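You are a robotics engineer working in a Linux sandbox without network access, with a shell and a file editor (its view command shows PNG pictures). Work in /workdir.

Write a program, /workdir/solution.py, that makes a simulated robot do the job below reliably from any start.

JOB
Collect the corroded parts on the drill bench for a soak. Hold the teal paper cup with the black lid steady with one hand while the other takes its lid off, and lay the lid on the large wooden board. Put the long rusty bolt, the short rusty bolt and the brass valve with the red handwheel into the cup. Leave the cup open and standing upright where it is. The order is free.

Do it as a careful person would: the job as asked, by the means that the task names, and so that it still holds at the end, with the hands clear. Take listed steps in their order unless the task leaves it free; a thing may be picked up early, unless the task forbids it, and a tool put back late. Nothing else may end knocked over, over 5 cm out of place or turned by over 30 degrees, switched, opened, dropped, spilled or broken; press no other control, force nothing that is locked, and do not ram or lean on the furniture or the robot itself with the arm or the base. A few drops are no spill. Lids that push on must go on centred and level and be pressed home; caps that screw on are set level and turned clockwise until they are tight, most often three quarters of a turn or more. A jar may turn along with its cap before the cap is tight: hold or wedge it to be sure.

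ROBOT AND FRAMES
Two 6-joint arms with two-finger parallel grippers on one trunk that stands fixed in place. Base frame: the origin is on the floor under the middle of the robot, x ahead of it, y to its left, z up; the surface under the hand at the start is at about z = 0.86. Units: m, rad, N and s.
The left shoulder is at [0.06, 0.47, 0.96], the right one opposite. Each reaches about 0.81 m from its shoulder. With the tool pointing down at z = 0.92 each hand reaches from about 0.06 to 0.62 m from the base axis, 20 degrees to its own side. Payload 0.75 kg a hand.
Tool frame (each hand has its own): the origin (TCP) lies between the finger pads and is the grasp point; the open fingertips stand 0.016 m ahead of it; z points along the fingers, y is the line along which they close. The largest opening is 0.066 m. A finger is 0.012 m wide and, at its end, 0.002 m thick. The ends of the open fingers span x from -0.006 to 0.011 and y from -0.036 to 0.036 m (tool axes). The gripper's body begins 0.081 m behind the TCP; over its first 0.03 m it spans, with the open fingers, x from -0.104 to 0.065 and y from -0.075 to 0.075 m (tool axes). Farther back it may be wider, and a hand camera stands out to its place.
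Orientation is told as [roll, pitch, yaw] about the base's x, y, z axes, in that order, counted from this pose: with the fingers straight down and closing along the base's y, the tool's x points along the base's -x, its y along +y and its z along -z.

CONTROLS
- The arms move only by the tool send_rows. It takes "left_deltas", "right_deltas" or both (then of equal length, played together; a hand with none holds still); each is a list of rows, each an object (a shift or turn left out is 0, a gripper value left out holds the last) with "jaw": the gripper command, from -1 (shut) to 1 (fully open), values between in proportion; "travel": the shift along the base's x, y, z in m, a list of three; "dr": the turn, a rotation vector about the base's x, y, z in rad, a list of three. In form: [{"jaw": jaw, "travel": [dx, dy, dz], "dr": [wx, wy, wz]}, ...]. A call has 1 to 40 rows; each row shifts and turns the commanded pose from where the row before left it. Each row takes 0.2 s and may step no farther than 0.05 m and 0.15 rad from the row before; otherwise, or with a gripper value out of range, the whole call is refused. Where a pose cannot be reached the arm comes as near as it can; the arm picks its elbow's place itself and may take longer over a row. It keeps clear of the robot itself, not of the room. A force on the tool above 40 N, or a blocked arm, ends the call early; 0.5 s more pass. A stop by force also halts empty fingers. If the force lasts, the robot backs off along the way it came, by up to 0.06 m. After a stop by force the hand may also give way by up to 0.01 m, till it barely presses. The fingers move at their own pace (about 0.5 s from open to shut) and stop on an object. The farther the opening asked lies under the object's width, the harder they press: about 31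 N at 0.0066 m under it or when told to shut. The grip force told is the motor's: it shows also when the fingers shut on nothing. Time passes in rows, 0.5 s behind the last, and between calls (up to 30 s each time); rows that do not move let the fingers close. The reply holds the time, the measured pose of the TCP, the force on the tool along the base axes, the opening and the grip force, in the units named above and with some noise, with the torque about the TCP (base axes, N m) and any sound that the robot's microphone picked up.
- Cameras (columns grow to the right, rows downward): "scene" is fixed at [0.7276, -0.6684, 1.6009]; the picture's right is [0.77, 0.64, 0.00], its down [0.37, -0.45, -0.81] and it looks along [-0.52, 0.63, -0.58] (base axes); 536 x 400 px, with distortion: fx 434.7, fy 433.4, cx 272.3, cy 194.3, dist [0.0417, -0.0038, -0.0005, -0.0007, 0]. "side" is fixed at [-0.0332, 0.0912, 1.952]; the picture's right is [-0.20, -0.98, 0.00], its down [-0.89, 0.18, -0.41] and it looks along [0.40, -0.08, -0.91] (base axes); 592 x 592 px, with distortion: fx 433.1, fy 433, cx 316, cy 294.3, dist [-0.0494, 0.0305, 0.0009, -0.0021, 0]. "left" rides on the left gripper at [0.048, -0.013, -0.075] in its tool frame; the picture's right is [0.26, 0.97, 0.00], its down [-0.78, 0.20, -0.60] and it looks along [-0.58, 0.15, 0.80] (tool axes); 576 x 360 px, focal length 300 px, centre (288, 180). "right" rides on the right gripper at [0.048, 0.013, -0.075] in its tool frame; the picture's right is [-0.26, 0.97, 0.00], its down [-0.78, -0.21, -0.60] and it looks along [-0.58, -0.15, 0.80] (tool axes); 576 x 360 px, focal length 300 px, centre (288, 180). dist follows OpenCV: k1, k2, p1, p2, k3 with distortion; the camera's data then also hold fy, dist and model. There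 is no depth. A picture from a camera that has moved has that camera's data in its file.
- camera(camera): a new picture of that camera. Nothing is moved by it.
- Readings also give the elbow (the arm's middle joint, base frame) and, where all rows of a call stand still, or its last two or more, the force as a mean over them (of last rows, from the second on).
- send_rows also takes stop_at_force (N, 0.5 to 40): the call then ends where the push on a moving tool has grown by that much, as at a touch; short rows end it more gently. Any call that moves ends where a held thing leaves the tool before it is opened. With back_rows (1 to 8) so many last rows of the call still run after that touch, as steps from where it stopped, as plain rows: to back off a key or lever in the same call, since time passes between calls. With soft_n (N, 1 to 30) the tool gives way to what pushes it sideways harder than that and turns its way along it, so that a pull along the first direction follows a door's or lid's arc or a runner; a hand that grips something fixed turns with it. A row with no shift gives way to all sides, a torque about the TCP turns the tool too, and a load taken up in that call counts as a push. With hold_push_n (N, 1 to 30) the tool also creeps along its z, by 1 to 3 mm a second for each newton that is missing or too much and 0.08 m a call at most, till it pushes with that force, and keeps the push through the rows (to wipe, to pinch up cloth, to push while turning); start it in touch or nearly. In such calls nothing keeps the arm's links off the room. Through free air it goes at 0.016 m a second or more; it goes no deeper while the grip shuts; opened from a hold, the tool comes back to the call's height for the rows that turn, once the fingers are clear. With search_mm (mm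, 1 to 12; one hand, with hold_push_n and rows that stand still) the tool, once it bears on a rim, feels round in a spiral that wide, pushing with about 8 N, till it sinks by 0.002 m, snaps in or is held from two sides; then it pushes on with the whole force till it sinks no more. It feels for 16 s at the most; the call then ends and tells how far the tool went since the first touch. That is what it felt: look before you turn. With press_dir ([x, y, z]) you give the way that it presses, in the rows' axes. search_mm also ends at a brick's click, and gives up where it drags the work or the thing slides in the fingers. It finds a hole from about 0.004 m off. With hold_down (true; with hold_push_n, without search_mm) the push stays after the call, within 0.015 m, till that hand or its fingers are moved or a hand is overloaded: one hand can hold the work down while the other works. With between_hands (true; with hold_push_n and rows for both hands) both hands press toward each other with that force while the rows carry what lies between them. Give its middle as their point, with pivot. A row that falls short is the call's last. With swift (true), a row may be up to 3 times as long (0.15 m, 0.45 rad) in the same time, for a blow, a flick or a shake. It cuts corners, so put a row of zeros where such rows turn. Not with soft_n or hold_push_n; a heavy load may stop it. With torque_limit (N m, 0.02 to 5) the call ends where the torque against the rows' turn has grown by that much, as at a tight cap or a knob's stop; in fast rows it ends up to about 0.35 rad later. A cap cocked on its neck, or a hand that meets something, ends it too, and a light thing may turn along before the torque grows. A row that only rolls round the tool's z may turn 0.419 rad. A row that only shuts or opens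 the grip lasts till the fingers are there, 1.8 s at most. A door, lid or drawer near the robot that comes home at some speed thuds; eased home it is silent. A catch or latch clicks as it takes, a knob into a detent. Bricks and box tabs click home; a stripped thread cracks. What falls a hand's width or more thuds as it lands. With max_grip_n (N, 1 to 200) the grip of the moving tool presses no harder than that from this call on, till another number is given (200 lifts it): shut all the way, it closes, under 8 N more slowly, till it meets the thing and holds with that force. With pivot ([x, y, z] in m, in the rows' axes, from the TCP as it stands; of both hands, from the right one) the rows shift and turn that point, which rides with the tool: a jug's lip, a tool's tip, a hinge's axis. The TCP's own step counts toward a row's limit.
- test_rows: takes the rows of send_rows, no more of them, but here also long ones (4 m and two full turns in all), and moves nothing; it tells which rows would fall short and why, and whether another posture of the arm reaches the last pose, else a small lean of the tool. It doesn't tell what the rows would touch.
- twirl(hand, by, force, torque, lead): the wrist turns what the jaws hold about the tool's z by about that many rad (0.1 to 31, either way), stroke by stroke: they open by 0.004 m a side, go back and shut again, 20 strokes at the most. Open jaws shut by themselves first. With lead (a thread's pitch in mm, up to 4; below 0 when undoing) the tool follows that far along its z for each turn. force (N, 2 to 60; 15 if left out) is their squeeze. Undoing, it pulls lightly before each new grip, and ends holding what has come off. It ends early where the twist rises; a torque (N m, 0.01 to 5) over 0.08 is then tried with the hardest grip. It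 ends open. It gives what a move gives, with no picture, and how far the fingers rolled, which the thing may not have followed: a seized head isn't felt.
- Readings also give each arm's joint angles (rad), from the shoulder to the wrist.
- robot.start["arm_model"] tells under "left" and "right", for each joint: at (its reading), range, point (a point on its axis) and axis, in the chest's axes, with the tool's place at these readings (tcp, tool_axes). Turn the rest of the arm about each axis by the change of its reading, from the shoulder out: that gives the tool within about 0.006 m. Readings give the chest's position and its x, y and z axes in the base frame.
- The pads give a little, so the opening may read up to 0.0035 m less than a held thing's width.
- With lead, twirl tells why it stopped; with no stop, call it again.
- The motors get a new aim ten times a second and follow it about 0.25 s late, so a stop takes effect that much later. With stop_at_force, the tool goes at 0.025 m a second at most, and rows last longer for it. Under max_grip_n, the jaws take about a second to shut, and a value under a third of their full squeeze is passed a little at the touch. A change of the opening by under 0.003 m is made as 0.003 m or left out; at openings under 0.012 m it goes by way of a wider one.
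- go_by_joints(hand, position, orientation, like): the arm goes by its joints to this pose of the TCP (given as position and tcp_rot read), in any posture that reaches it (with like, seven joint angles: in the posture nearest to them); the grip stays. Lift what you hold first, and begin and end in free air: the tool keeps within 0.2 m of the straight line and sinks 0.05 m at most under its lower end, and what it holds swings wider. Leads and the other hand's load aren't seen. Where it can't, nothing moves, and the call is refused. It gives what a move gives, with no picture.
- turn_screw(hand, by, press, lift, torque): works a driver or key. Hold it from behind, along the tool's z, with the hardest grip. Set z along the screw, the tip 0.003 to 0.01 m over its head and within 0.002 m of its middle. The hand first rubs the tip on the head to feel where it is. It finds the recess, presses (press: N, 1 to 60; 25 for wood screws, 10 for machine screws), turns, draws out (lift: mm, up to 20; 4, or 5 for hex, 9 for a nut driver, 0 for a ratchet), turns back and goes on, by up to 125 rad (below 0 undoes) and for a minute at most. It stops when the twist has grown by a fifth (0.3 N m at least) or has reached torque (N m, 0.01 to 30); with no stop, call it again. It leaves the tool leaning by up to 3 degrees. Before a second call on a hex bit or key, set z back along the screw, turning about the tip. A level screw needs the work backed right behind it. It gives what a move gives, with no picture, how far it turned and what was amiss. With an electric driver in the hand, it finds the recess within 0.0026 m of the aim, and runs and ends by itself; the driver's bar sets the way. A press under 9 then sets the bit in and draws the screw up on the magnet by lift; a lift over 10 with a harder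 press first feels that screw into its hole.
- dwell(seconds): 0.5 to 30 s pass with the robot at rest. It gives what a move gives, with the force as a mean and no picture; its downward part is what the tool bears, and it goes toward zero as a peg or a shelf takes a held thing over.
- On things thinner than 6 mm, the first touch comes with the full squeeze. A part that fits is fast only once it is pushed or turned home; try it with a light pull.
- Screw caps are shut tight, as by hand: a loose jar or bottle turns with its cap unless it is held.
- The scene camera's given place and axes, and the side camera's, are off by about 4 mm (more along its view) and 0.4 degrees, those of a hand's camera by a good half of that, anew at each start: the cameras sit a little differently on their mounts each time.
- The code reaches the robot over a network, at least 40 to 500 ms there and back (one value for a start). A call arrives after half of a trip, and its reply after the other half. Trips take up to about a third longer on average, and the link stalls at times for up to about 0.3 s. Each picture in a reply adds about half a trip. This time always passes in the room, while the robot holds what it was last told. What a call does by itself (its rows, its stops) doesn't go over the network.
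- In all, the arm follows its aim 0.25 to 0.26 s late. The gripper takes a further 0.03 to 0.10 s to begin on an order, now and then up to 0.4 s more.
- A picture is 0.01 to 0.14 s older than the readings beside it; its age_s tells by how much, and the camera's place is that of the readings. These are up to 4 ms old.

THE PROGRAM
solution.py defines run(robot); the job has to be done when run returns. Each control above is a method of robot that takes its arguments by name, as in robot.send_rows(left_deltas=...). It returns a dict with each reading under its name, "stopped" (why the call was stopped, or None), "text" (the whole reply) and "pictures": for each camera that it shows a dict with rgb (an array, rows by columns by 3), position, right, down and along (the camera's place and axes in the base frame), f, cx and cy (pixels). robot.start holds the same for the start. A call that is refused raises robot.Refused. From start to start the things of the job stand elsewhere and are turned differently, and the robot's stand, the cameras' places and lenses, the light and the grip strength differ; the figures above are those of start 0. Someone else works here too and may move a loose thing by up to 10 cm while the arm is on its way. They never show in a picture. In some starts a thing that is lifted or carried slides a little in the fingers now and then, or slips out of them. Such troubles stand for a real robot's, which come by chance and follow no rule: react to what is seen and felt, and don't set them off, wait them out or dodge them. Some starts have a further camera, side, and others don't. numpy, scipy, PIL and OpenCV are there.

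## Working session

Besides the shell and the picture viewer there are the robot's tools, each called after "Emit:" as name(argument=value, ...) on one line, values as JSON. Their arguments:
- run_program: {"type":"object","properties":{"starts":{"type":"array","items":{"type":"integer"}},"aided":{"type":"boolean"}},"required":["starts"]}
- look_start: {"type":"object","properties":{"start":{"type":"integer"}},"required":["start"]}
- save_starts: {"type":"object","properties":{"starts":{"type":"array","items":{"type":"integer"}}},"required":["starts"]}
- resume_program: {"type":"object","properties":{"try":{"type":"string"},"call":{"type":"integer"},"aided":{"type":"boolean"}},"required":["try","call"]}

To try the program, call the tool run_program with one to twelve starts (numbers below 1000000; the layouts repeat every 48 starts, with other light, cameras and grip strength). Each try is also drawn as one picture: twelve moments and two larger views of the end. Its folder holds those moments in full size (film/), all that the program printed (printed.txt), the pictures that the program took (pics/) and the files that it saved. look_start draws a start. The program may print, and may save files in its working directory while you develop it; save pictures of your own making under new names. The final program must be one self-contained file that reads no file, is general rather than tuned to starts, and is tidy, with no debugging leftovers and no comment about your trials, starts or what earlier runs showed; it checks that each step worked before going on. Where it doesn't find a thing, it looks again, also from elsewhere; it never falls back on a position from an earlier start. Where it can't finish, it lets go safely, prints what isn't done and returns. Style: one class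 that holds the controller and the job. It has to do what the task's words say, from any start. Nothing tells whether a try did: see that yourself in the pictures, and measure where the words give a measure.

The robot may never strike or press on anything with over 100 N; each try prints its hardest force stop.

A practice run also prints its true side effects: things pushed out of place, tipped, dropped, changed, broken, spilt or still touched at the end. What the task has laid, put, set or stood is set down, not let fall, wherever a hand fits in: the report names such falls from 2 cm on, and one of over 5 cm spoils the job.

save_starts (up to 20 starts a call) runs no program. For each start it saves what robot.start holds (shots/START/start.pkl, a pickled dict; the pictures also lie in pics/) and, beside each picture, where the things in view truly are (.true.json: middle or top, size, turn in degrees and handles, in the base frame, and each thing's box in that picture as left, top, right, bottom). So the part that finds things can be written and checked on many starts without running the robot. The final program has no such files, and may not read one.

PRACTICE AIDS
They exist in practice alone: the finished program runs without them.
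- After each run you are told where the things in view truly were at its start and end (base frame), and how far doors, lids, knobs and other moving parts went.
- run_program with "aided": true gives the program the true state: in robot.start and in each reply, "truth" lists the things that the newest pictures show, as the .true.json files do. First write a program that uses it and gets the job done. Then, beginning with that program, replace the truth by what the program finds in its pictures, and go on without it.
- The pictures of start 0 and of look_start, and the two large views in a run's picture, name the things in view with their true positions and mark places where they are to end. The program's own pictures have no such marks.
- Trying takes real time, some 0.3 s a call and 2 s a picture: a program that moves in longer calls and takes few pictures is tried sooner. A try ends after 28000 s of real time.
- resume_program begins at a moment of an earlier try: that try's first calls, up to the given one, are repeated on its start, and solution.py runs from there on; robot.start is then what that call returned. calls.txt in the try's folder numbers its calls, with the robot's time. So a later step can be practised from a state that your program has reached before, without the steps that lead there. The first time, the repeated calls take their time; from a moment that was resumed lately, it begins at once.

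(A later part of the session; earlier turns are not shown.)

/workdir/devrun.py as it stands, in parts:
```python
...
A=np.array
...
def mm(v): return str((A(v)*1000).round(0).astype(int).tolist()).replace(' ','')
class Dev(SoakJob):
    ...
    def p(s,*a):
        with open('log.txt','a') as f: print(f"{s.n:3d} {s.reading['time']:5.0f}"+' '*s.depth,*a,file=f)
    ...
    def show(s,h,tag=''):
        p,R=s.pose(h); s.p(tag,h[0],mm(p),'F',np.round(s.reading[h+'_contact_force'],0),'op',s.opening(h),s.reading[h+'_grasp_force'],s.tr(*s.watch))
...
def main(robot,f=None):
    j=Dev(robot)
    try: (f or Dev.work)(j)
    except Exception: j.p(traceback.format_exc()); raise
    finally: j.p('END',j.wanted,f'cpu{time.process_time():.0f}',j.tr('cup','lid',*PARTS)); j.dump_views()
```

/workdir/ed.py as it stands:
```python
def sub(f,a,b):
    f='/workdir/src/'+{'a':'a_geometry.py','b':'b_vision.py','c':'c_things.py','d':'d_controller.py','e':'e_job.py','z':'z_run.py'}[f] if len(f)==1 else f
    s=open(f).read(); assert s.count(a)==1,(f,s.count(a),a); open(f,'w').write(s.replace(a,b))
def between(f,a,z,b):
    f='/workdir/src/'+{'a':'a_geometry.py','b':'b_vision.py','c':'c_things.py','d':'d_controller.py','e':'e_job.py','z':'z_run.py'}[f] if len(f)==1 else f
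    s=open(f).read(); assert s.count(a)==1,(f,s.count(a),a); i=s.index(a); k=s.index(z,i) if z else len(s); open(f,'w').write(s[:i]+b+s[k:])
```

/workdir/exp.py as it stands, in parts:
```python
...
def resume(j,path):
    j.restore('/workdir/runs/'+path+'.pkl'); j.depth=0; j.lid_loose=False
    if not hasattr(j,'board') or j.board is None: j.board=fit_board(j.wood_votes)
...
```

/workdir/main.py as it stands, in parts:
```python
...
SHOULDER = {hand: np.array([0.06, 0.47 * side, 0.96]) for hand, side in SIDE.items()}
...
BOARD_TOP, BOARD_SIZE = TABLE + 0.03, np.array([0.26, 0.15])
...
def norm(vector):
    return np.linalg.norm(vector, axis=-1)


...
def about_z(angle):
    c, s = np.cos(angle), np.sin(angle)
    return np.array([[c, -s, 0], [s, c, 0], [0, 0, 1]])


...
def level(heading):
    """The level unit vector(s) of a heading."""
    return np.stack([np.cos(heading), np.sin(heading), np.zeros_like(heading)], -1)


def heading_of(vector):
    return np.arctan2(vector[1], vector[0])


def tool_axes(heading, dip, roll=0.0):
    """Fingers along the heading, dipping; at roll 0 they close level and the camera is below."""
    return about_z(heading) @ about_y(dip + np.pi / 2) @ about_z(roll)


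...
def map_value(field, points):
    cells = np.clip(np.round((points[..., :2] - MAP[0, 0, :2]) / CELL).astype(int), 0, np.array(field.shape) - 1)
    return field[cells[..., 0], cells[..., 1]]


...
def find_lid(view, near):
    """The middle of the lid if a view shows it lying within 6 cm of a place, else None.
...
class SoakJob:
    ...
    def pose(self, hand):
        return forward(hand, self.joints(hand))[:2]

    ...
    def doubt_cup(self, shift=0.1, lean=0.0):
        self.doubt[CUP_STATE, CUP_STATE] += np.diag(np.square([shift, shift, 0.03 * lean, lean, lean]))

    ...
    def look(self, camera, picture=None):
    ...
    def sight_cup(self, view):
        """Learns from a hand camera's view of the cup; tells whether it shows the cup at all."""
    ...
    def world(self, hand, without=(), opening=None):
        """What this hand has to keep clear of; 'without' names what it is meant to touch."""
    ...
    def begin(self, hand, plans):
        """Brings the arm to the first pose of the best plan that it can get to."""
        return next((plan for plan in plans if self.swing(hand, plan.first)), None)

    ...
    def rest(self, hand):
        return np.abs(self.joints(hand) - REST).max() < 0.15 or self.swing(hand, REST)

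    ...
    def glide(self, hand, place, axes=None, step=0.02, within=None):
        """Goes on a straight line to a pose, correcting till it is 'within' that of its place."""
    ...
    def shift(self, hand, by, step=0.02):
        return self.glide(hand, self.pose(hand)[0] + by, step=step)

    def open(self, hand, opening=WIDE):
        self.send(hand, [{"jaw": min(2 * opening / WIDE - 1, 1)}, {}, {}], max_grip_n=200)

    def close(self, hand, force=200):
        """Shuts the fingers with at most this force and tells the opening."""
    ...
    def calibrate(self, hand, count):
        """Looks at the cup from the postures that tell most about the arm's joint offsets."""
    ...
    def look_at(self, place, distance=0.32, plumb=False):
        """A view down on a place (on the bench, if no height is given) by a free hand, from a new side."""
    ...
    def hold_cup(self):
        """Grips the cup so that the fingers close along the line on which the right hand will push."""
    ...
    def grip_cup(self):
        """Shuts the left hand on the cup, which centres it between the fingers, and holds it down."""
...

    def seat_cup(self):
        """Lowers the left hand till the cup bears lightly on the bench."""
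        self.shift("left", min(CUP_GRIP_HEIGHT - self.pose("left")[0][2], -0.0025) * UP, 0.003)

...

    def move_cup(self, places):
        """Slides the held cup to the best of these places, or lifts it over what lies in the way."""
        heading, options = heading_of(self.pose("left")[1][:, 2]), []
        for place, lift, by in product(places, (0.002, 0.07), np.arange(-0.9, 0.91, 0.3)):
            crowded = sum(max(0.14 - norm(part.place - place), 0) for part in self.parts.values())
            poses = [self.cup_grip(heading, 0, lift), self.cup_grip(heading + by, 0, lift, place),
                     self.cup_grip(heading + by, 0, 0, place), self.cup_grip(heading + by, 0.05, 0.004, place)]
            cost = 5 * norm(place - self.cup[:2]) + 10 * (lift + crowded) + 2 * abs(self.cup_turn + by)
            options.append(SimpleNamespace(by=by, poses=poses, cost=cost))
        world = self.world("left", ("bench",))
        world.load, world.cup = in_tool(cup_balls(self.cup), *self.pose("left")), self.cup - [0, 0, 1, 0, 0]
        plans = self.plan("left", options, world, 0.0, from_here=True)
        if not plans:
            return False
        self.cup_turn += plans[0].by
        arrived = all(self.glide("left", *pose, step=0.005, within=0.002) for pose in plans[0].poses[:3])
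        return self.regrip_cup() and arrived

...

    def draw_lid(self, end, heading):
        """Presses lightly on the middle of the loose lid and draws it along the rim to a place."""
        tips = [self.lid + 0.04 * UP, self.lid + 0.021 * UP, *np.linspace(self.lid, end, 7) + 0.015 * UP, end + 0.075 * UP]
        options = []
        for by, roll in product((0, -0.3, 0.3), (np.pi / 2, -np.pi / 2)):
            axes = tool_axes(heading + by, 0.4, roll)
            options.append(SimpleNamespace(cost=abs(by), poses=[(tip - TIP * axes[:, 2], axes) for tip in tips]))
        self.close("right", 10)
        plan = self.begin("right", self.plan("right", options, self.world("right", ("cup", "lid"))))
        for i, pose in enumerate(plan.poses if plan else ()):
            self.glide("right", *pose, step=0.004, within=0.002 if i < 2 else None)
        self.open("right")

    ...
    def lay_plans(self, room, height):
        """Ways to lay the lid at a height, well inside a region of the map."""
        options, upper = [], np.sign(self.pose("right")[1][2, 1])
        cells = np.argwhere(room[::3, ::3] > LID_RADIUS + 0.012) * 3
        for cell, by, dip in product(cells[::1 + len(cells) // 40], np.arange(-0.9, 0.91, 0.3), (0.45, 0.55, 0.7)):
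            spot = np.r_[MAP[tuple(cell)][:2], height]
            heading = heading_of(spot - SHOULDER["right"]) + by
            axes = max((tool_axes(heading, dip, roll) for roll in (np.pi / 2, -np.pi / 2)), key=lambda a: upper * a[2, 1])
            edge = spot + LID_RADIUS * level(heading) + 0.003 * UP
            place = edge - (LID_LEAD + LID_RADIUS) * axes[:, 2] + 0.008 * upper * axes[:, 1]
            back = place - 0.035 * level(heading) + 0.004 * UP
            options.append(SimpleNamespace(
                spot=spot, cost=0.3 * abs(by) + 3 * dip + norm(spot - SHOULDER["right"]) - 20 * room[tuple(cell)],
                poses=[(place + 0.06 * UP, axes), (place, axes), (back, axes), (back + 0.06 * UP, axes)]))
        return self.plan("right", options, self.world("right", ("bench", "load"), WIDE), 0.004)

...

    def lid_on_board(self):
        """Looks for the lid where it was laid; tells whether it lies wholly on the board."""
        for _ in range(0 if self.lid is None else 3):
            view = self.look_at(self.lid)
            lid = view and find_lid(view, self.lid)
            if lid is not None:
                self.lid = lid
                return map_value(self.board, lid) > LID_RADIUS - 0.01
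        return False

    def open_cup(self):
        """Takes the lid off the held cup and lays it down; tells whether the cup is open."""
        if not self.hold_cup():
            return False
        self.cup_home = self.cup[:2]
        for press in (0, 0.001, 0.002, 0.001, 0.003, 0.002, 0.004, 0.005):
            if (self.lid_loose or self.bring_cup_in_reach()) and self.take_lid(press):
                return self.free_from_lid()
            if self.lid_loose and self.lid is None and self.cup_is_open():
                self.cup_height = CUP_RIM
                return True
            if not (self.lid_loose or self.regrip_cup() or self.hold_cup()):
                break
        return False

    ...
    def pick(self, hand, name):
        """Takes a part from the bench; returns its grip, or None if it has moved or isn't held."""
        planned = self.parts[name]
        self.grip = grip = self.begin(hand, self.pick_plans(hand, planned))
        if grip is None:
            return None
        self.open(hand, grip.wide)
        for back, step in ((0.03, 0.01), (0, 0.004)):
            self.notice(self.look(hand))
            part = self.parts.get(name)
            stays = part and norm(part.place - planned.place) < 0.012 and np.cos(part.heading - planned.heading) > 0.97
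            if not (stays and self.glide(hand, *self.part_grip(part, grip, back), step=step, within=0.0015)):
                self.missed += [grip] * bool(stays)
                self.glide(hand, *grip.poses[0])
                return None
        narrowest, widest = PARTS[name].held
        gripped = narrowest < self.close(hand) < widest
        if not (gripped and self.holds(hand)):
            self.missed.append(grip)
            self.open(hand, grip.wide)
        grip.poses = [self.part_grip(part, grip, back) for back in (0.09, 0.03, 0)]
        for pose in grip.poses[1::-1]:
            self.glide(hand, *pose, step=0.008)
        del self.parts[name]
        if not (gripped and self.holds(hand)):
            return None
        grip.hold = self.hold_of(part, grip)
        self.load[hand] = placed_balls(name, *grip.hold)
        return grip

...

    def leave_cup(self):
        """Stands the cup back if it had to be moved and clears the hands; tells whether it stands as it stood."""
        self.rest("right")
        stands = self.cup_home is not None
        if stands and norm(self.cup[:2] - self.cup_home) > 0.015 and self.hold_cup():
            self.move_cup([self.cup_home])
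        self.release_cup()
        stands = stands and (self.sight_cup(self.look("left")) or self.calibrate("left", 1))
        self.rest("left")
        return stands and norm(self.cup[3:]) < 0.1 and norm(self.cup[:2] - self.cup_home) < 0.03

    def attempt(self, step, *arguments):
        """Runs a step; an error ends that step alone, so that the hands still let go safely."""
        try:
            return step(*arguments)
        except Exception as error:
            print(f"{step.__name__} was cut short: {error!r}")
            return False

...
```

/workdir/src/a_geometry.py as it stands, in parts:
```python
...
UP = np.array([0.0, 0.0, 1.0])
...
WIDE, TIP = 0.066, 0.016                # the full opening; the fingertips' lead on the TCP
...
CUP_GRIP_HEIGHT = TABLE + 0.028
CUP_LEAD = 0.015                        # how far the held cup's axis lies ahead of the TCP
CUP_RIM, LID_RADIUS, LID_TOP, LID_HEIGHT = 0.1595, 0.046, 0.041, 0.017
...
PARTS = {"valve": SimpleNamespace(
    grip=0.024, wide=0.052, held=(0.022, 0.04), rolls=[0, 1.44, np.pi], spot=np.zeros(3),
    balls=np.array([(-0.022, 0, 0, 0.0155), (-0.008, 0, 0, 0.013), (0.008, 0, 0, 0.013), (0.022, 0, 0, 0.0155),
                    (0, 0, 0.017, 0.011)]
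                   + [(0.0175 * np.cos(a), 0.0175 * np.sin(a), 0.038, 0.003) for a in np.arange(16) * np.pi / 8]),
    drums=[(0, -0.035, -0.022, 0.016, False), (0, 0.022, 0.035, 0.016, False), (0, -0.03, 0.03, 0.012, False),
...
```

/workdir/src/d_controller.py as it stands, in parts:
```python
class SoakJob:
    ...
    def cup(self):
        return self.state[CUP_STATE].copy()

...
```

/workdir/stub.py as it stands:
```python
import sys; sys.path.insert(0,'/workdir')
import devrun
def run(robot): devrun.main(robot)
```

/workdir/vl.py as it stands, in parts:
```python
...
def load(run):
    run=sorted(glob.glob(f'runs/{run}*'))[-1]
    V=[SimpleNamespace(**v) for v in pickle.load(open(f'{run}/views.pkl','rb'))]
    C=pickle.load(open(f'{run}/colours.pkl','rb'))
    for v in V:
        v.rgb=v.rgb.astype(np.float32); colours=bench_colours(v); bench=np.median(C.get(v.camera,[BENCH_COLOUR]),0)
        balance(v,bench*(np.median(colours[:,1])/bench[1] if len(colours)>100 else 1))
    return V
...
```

View /workdir/view/c.png

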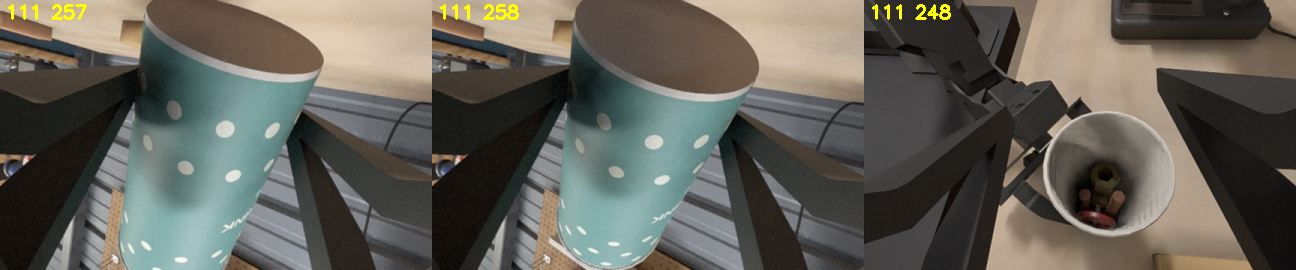

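```bash
cd /workdir && sed -n '/<take_lid/,/<lid_on_board/p' runs/058_start110/log.txt | cut -c1-190; grep -E "inhand lid" runs/058_start110/log.txt; python - <<'EOF'
import pickle,glob
from devrun import *
for run in sorted(glob.glob('runs/05[6-8]*')):
    fs=sorted(glob.glob(run+'/snap*.pkl'),key=lambda f:int(f.split('snap')[1][:-4]))
    for f in fs:
        d=pickle.load(open(f,'rb'))
        if d['lid'] is not None:
            t=A(d['truth']['lid']['centre']); b=d['truth'].get('board'); s=d['lid']; h=heading_of(s-SHOULDER['right'])
            print(run[5:],'off',mm((t-s)@about_z(h))[:-3],'reach',round(norm((s-SHOULDER['right'])[:2]),2),'inside',round(1000*(BOARD_SIZE/2-np.abs(t-b['centre'])[:2]).min()) if b else None,'planned',round(1000*(BOARD_SIZE/2-np.abs(s-b['centre'])[:2]).min()) if b else None); break
EOF
cat exp.py; ls runs/058_start111/*.pkl runs/058_start110/*.pkl
```

```text
 90   159  <take_lid(0) False from 71 cup[324,165,941]y-44t0 lid[324,165,1032]y-44t0
 96   168   closed l [313,173,886] F [ 1. -3. -1.] op 0.0585 12.1 cup[324,166,941]y-43t0 lid[324,166,1032]y-43t0
 97   170  <regrip_cup() True from 90 cup[324,166,941]y-43t0 lid[324,166,1032]y-43t0
101   174   sight right True False [326,167,941] [ 0.1 -0.2] cup[324,166,941]y-43t0
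109   187   NOTE send_rows  ['heard: pop']
114   198   inhand lid send_rows [-13,-1,15] op 0.0153 9.0 dip 13 xup 0.0 t 13
115   199   closed r [310,148,1053] F [ -3. -11.   1.] op 0.0153 9.0 cup[324,165,941]y-44t0 lid[329,151,1049]y-56t13
116   202  <take_lid(0.001) True from 97 cup[324,165,941]y-44t0 lid[323,145,1086]y-56t13
121   210   notice scene w0.076
122   210   notice side w0.076
123   210   notice right w0.076
134   232  <lay_lid(0.89) True from 116 cup[324,165,941]y-44t0 lid[523,109,898]y-65t0
134   232 <open_cup() True from 53 cup[324,165,941]y-44t0 lid[523,109,898]y-65t0
137   240   notice right w0.076
137   240  <look_at([536,140,890]) view from 134 
137   240 <lid_on_board() False from 134 cup[324,165,941]y-44t0 lid[523,109,898]y-65t0
114   198   inhand lid send_rows [-13,-1,15] op 0.0153 9.0 dip 13 xup 0.0 t 13
056_start116 off [-2,1 reach 0.65 inside 73 planned 73
056_start120 off [-3,-3 reach 0.58 inside 73 planned 73
056_start123 off [-18,6 reach 0.64 inside 60 planned 73
056_start124 off [-4,-8 reach 0.68 inside 64 planned 73
056_start131 off [-24,22 reach 0.6 inside 45 planned 71
056_start133 off [5,5 reach 0.67 inside 72 planned 71
057_start108 off [1,2 reach 0.64 inside 75 planned 73
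057_start120 off [6,6 reach 0.58 inside 65 planned 73
057_start122 off [8,-3 reach 0.61 inside 65 planned 63
057_start128 off [-1,-6 reach 0.64 inside 68 planned 73
057_start135 off [-11,15 reach 0.69 inside 58 planned 65
057_start140 off [4,0 reach 0.6 inside 71 planned 73
057_start142 off [0,1 reach 0.58 inside 72 planned 73
057_start143 off [-5,0 reach 0.59 inside 74 planned 73
058_start108 off [-7,2 reach 0.65 inside 70 planned 73
058_start109 off [3,3 reach 0.68 inside 73 planned 73
058_start110 off [-32,-9 reach 0.77 inside 34 planned 65
058_start111 off [-27,5 reach 0.69 inside 67 planned 67
058_start117 off [4,7 reach 0.66 inside 67 planned 75
058_start118 off [-11,15 reach 0.68 inside 66 planned 61
058_start119 off [0,9 reach 0.66 inside 70 planned 63
058_start121 off [-5,-4 reach 0.54 inside 75 planned 69
058_start125 off [-19,10 reach 0.64 inside 57 planned 73
from devrun import *
def resume(j,path):
    j.restore('/workdir/runs/'+path+'.pkl'); j.depth=0; j.lid_loose=False
    if not hasattr(j,'board') or j.board is None: j.board=fit_board(j.wood_votes)
def verbose(j):
    p0,R0=j.pose('left')
    for n in ('glide','open','close'):
        def w(h,*a,_f=getattr(j,n),_n=n,**k):
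            r=_f(h,*a,**k)
            p,R=j.pose(h); tip=p+TIP*R[:,2]-j.opening(h)/2*R[:,1]*np.sign(R[2,1]); d=tip-on_cup(j.cup,0,CUP_RIM,0)
            j.p(_n,r,f'tip r{norm(d[:2])*1000:.1f} b{np.degrees(heading_of(d)):.0f} z{d[2]*1000:.1f}',j.opening(h),j.reading[h+'_grasp_force'],j.tr(),'L',mm(j.pose('left')[0]-p0),np.degrees(turn_between(R0,j.pose('left')[1])).round(1),j.opening('left')); return r
        setattr(j,n,w)
def goto(j,h,q):
    place,axes,_=forward(h,q)
    try:
        j.robot.go_by_joints
        r=j.call("go_by_joints", hand=h, position=place.tolist(),orientation=Rotation.from_matrix(axes @ TOOL_DOWN).as_euler("xyz").tolist(),like=np.insert(q * joint_signs(h), 2, 0).tolist())
        j.p('went',np.degrees(q).round(),np.degrees(j.read_joints(h)).round()); return True
    except j.robot.Refused: return False
runs/058_start110/colours.pkl
runs/058_start110/prep.pkl
runs/058_start110/snap134.pkl
runs/058_start110/snap185.pkl
runs/058_start110/snap218.pkl
runs/058_start110/snap248.pkl
runs/058_start110/snap71.pkl
runs/058_start110/views.pkl
runs/058_start111/colours.pkl
runs/058_start111/prep.pkl
runs/058_start111/snap106.pkl
runs/058_start111/snap158.pkl
runs/058_start111/snap191.pkl
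runs/058_start111/snap248.pkl
runs/058_start111/snap72.pkl
runs/058_start111/views.pkl
```

```bash
cd /workdir && python - <<'EOF'
from ed import *
between('e','''    def seat_cup(self):''','''    def move_cup(self, places):''','''    def level_left(self, height):
        """Brings the left hand straight up or down to a height."""
        self.glide("left", np.r_[self.pose("left")[0][:2], height], step=0.003, within=0.0018)

    def seat_cup(self):
        """Lowers the left hand till the cup bears lightly on the bench."""
        self.level_left(np.clip(self.pose("left")[0][2] - 0.0025, CUP_GRIP_HEIGHT - 0.005, CUP_GRIP_HEIGHT))

    def regrip_cup(self):
        """Lets the cup settle on its foot and takes it again."""
        self.seat_cup()
        self.open("left")
        self.level_left(CUP_GRIP_HEIGHT - 0.001)
        return self.grip_cup()

    def release_cup(self):
        """Lets go of the cup and backs away low, where it is narrowest, till it is seen to stay behind."""
        if not self.cup_held:
            return
        self.open("left")
        self.cup_held, self.cup_heading = False, heading_of(self.pose("left")[1][:, 2])
        back = -level(self.cup_heading)
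        for low in (0.004, 0.007, 0.01):
            if self.pose("left")[0][2] > CUP_GRIP_HEIGHT - low:
                self.level_left(CUP_GRIP_HEIGHT - low)
            self.shift("left", 0.02 * back, 0.005)
            self.doubt_cup(0.01, 0.03)
            self.sight_cup(self.look("left"))
            if (self.pose("left")[0] - self.cup[:3]) @ back > CUP_LEAD + 0.01:
                break
        self.shift("left", 0.04 * back + 0.004 * UP, 0.005)
        self.shift("left", 0.02 * back + 0.05 * UP)

''')
between('e','''    def draw_lid(self, end, heading):''','''        for i, pose in enumerate(plan.poses if plan''','''    def draw_lid(self, end, heading):
        """Presses lightly on the middle of the loose lid and draws it to a place at its height."""
        tips = [self.lid + 0.04 * UP, self.lid + 0.021 * UP, *np.linspace(self.lid, end, 7) + 0.015 * UP, end + 0.075 * UP]
        options = []
        for by, dip, roll in product((0, -0.3, 0.3), (0.4, 0.7), (np.pi / 2, -np.pi / 2)):
            axes = tool_axes(heading + by, dip, roll)
            options.append(SimpleNamespace(cost=abs(by) + 2 * dip, poses=[(tip - TIP * axes[:, 2], axes) for tip in tips]))
        self.close("right", 10)
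        plan = self.begin("right", self.plan("right", options, self.world("right", ("cup", "lid", "bench")), 0.004))
''')
between('e','''    def lid_on_board(self):''','''    def open_cup(self):''','''    def lid_on_board(self):
        """Looks for the laid lid and draws it in if it juts over the board's edge; tells whether it lies on it."""
        spot, inside = self.lid, 0.0
        for _ in range(0 if spot is None else 4):
            view = self.look_at(self.lid)
            lid = view and find_lid(view, self.lid)
            if lid is not None:
                self.lid, inside = lid, map_value(self.board, lid)
                if not 0 < inside < LID_RADIUS:
                    break
                self.draw_lid(spot, heading_of(lid - SHOULDER["right"]))
        return inside > LID_RADIUS / 2

''')
between('e','''    def leave_cup(self):''','''    def attempt(self''','''    def leave_cup(self):
        """Stands the cup back if it had to be moved and clears the hands; tells whether it stands as it stood."""
        self.rest("right")
        for _ in range(0 if self.cup_home is None else 2):
            if norm(self.cup[:2] - self.cup_home) > 0.015 and self.hold_cup():
                self.move_cup([self.cup_home])
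            self.release_cup()
        seen = self.cup_home is not None and (self.sight_cup(self.look("left")) or self.calibrate("left", 1))
        self.rest("left")
        return seen and norm(self.cup[3:]) < 0.1 and norm(self.cup[:2] - self.cup_home) < 0.03

''')
sub('e','''            edge = spot + LID_RADIUS * level(heading) + 0.003 * UP
''','''            edge = spot + (LID_RADIUS + 0.005) * level(heading) + 0.003 * UP
''')
EOF
python -c "import devrun"
cat > solution.py <<'EOF'
import sys; sys.path.insert(0,'/workdir')
from exp import *
def f(j):
    resume(j,'058_start111/snap248'); j.watch=('cup',)
    for n in ('glide',):
        def w(h,*a,_f=getattr(j,n),**k):
            r=_f(h,*a,**k); j.show(h,'glide'); return r
        setattr(j,n,w)
    j.p(j.leave_cup())
def run(robot): main(robot,f)
EOF
```

```text
(no output)
```

Emit:
resume_program(try="058_start111", call=248, aided=true)

```text
start 111: the program ran to its end; ended at 412 s after 19 calls; force stops 2, the hardest at 40 N; side effects: none; picture: runs/059_start111/film.png
truly, at the start (base frame, m): paper coffee cup middle [0.4, 0.127, 0.941], turned 172.0 degrees; long rusty bolt middle [0.457, -0.111, 0.868], turned 174.0 degrees; short rusty bolt middle [0.384, -0.271, 0.868], turned -124.0 degrees; tarnished brass valve middle [0.45, -0.242, 0.888], turned -92.0 degrees; drill vise screw middle [0.403, 0.555, 1.07], turned to -0.0 degrees (shut 0.0, open 2520.0); drill vise jaw middle [0.48, 0.555, 1.069], slid to -0.0 (shut 0.0, open 0.028); drill press chuck middle [0.535, 0.555, 1.212], turned to 0.0 degrees (shut 0.0, open 360.0); drill press switch middle [0.47, 0.555, 1.331], turned to -0.0 degrees (shut 0.0, open 50.0); drill press table middle [0.54, 0.555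, 1.041], slid to 0.06 (shut 0.0, open 0.08); drill press quill middle [0.535, 0.555, 1.303], slid to -0.0 (shut 0.0, open 0.07); drill press feed lever middle [0.57, 0.469, 1.33], turned to -0.0 degrees (shut 0.0, open 160.0); pine block middle [0.5, -0.439, 0.875], turned 0.0 degrees; cup lid middle [0.4, 0.127, 1.032], turned 172.0 degrees; table crank middle [0.67, 0.483, 1.068], turned to -0.0 degrees (shut -2160.0, open 720.0)
truly, at the end (base frame, m): paper coffee cup middle [0.402, 0.123, 0.941], turned 170.0 degrees; long rusty bolt middle [0.416, 0.114, 0.92], turned 63.0 degrees; short rusty bolt middle [0.408, -0.347, 0.868], turned -109.0 degrees; tarnished brass valve middle [0.403, 0.126, 0.91], turned -100.0 degrees; drill vise screw middle [0.403, 0.555, 1.07], turned to -0.0 degrees (shut 0.0, open 2520.0); drill press switch middle [0.47, 0.555, 1.331], turned to -0.0 degrees (shut 0.0, open 50.0); drill vise jaw middle [0.48, 0.555, 1.069], slid to -0.0 (shut 0.0, open 0.028); drill press chuck middle [0.535, 0.555, 1.212], turned to 0.0 degrees (shut 0.0, open 360.0); drill press quill middle [0.535, 0.555, 1.303], slid to -0.0 (shut 0.0, open 0.07); drill press table middle [0.54, 0.555, 1.041], slid to 0.06 (shut 0.0, open 0.08); drill press feed lever middle [0.57, 0.469, 1.33], turned to -0.0 degrees (shut 0.0, open 160.0); pine block middle [0.5, -0.439, 0.875], turned 0.0 degrees
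truly, parts that move: drill vise screw turns from 0 (shut) to 2520 (open) degrees: -0 at the start, -0 to -0 on the way, -0 at the end; drill vise jaw slides from 0 (shut) to 28 (open) mm: -0 at the start, -0 to -0 on the way, -0 at the end; drill press chuck turns from 0 (shut) to 360 (open) degrees: 0 at the start, 0 to 0 on the way, 0 at the end; drill press switch turns from 0 (shut) to 50 (open) degrees: -0 at the start, -0 to -0 on the way, -0 at the end; drill press table slides from 0 (shut) to 80 (open) mm: 60 at the start, 60 to 60 on the way, 60 at the end; drill press quill slides from 0 (shut) to 70 (open) mm: -0 at the start, -0 to -0 on the way, -0 at the end; drill press feed lever turns from 0 (shut) to 160 (open) degrees: -0 at the start, -0 to -0 on the way, -0 at the end; table crank turns from -2160 (shut) to 720 (open) degrees: -0 at the start, -0 to -0 on the way, -0 at the end
```

```bash
cd /workdir && cut -c1-170 $(ls -d runs/* | tail -1)/log.txt
```

```text
253   392  <rest(right) True from 248 
256   396   glide l [397,136,885] F [-1.  4.  4.] op 0.0659 0.0 cup[402,123,941]y171t0
257   398   glide l [381,147,889] F [10. -9. -8.] op 0.0659 0.0 cup[402,123,941]y170t0
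258   398   sight left True False [406,129,941] [-0.7  0.4] cup[402,123,941]y170t0
259   401   glide l [349,168,899] F [  9. -10.  -7.] op 0.0659 0.1 cup[402,123,941]y170t0
260   403   glide l [333,179,951] F [  7. -10.  -7.] op 0.0659 0.1 cup[402,123,941]y170t0
260   403  <release_cup() None from 253 cup[402,123,941]y170t0
260   403  <release_cup() None from 260 cup[402,123,941]y170t0
261   403  sight left True False [406,129,941] [-0.1  0.2] cup[402,123,941]y170t0
267   412  <rest(left) True from 261 
267   412 <leave_cup() True from 248 cup[402,123,941]y170t0
267   412 True
267   412 END ['short bolt'] cpu3 cup[402,123,941]y170t0 lid[537,-7,898]y163t0 valve[403,126,910]y-100t85 long bolt[416,114,920]y63t90 short bolt[408,-347,868]y-109t60
```

```bash
cd /workdir && sed -n '/^19[1-9] /,/^210 /p' runs/058_start111/log.txt | grep -vE "w0.[0-9]+ *$" | cut -c1-170 | tail -8; cat > solution.py <<'EOF'
import sys; sys.path.insert(0,'/workdir')
from exp import *
def f(j):
    resume(j,'058_start110/snap134'); j.watch=('lid',)
    for n in ('glide',):
        def w(h,*a,_f=getattr(j,n),**k):
            r=_f(h,*a,**k); j.show(h,'glide'); return r
        setattr(j,n,w)
    j.p(j.lid_on_board(),mm(j.lid))
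def run(robot): main(robot,f)
EOF
```

```text
191   301  <lies_in_cup(long bolt) True from 188 cup[402,123,941]y171t0 long bolt[415,114,920]y81t90
191   301  INCUP 191 -97 v[-3,0,912]y-99t85 l[7,14,920]y81t90
191   301 <collect(long bolt) True from 158 cup[402,123,941]y171t0 long bolt[415,114,920]y81t90
198   312   notice right w0.076 s:[9,7]1d f0.64m0.01b0.05c0.20
201   316   notice right w0.076 s:[7,4]-0d f0.92m0.07b0.12c0.20
206   323   NOTE send_rows stopped in row 1 (right hand): the force on the to []
208   326   closed r [388,-274,881] F [-1.  1.  0.] op 0.0108 25.3 cup[402,123,941]y171t0 short bolt[385,-271,868]y-124t3
210   330   NOTE send_rows stopped in row 5 (right hand): the held thing left []
```

Emit:
resume_program(try="058_start110", call=134, aided=true)

```text
start 110: the program ran to its end; ended at 285 s after 24 calls; force stops 0; side effects: coffee cup is still touched; picture: runs/060_start110/film.png
truly, at the start (base frame, m): paper coffee cup middle [0.322, 0.165, 0.941], turned -44.0 degrees; long rusty bolt middle [0.42, -0.085, 0.868], turned 118.0 degrees; short rusty bolt middle [0.296, -0.14, 0.868], turned -124.0 degrees; tarnished brass valve middle [0.404, -0.265, 0.888], turned 127.0 degrees; drill vise screw middle [0.403, 0.705, 1.07], turned to -0.0 degrees (shut 0.0, open 2520.0); drill vise jaw middle [0.48, 0.705, 1.069], slid to -0.0 (shut 0.0, open 0.028); cup lid middle [0.322, 0.165, 1.032], turned -44.0 degrees; drill press chuck middle [0.535, 0.705, 1.212], turned to 0.0 degrees (shut 0.0, open 360.0); drill press feed lever middle [0.57, 0.619, 1.33], turned to -0.0 degrees (shut 0.0, open 160.0); drill press table middle [0.54, 0.705, 1.041], slid to 0.06 (shut 0.0, open 0.08); pine block middle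 [0.5, -0.347, 0.875], turned 0.0 degrees; table crank middle [0.67, 0.633, 1.068], turned to -0.0 degrees (shut -2160.0, open 720.0)
truly, at the end (base frame, m): paper coffee cup middle [0.324, 0.165, 0.941], turned -44.0 degrees; long rusty bolt middle [0.42, -0.085, 0.868], turned 118.0 degrees; short rusty bolt middle [0.296, -0.14, 0.868], turned -124.0 degrees; tarnished brass valve middle [0.404, -0.265, 0.888], turned 127.0 degrees; spring clamp middle [0.246, 0.145, 0.711], turned 0.0 degrees; cup lid middle [0.534, 0.141, 0.898], turned -66.0 degrees; spring clamp middle [0.246, 0.02, 0.711], turned 0.0 degrees; oak board middle [0.6, 0.15, 0.875], turned 0.0 degrees
truly, parts that move: drill vise screw turns from 0 (shut) to 2520 (open) degrees: -0 at the start, -0 to -0 on the way, -0 at the end; drill vise jaw slides from 0 (shut) to 28 (open) mm: -0 at the start, -0 to -0 on the way, -0 at the end; drill press chuck turns from 0 (shut) to 360 (open) degrees: 0 at the start, 0 to 0 on the way, 0 at the end; drill press feed lever turns from 0 (shut) to 160 (open) degrees: -0 at the start, -0 to -0 on the way, -0 at the end; drill press table slides from 0 (shut) to 80 (open) mm: 60 at the start, 60 to 60 on the way, 60 at the end; table crank turns from -2160 (shut) to 720 (open) degrees: -0 at the start, -0 to -0 on the way, -0 at the end; belt cover turns from 0 (shut) to 100 (open) degrees: -0 at the start, -0 to -0 on the way, -0 at the end
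```

```bash
cd /workdir && cut -c1-170 $(ls -d runs/* | tail -1)/log.txt
```

```text
137   240   notice right w0.076
137   240  <look_at([536,140,890]) view from 134 
139   247   closed r [470,39,1099] F [ 9. 17.  4.] op 0.0 0.0 lid[523,109,898]y-65t0
144   259   glide r [518,96,936] F [-13. -14.   5.] op 0.0 0.1 lid[523,109,898]y-65t0
145   261   glide r [517,95,916] F [2. 1. 4.] op 0.0 0.1 lid[523,109,898]y-65t0
146   262   glide r [518,96,915] F [ -9. -11.   7.] op 0.0 0.0 lid[523,109,898]y-66t0
147   264   glide r [521,99,915] F [-13. -15.   8.] op 0.0 0.1 lid[526,112,898]y-66t0
148   265   glide r [524,106,914] F [-13. -15.  10.] op 0.0 0.2 lid[529,119,898]y-66t0
149   267   glide r [525,111,914] F [-13. -13.  11.] op 0.0 0.0 lid[531,124,898]y-65t0
150   268   glide r [527,116,914] F [-14. -14.  10.] op 0.0 0.0 lid[532,129,898]y-65t0
151   270   glide r [529,121,914] F [-14. -16.  10.] op 0.0 0.1 lid[534,134,898]y-66t0
152   271   glide r [531,126,914] F [-11. -13.  12.] op 0.0 0.0 lid[536,140,898]y-66t0
153   275   glide r [526,129,972] F [18. 18. -5.] op 0.0 0.0 lid[534,141,898]y-66t0
154   278  <draw_lid([536,140,890],0.8952134567551211) None from 137 lid[534,141,898]y-66t0
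158   284   notice right w0.076
158   284  <look_at([524,109,890]) view from 154 
158   284 <lid_on_board() True from 134 lid[534,141,898]y-66t0
158   284 True [536,141,890]
158   284 END ['valve', 'long bolt', 'short bolt'] cpu3 cup[324,165,941]y-44t0 lid[534,141,898]y-66t0 valve[404,-265,888]y127t0 long bolt[420,-85,868]y118t3 short bolt[29
```

```bash
cd /workdir && python - <<'EOF'
from ed import *
sub('e','''        narrowest, widest = PARTS[name].held
        gripped =''','''        narrowest, widest = PARTS[name].held
        self.close(hand, 8)
        gripped =''')
EOF
python -c "import devrun"; cp stub.py solution.py
```

```text
(no output)
```

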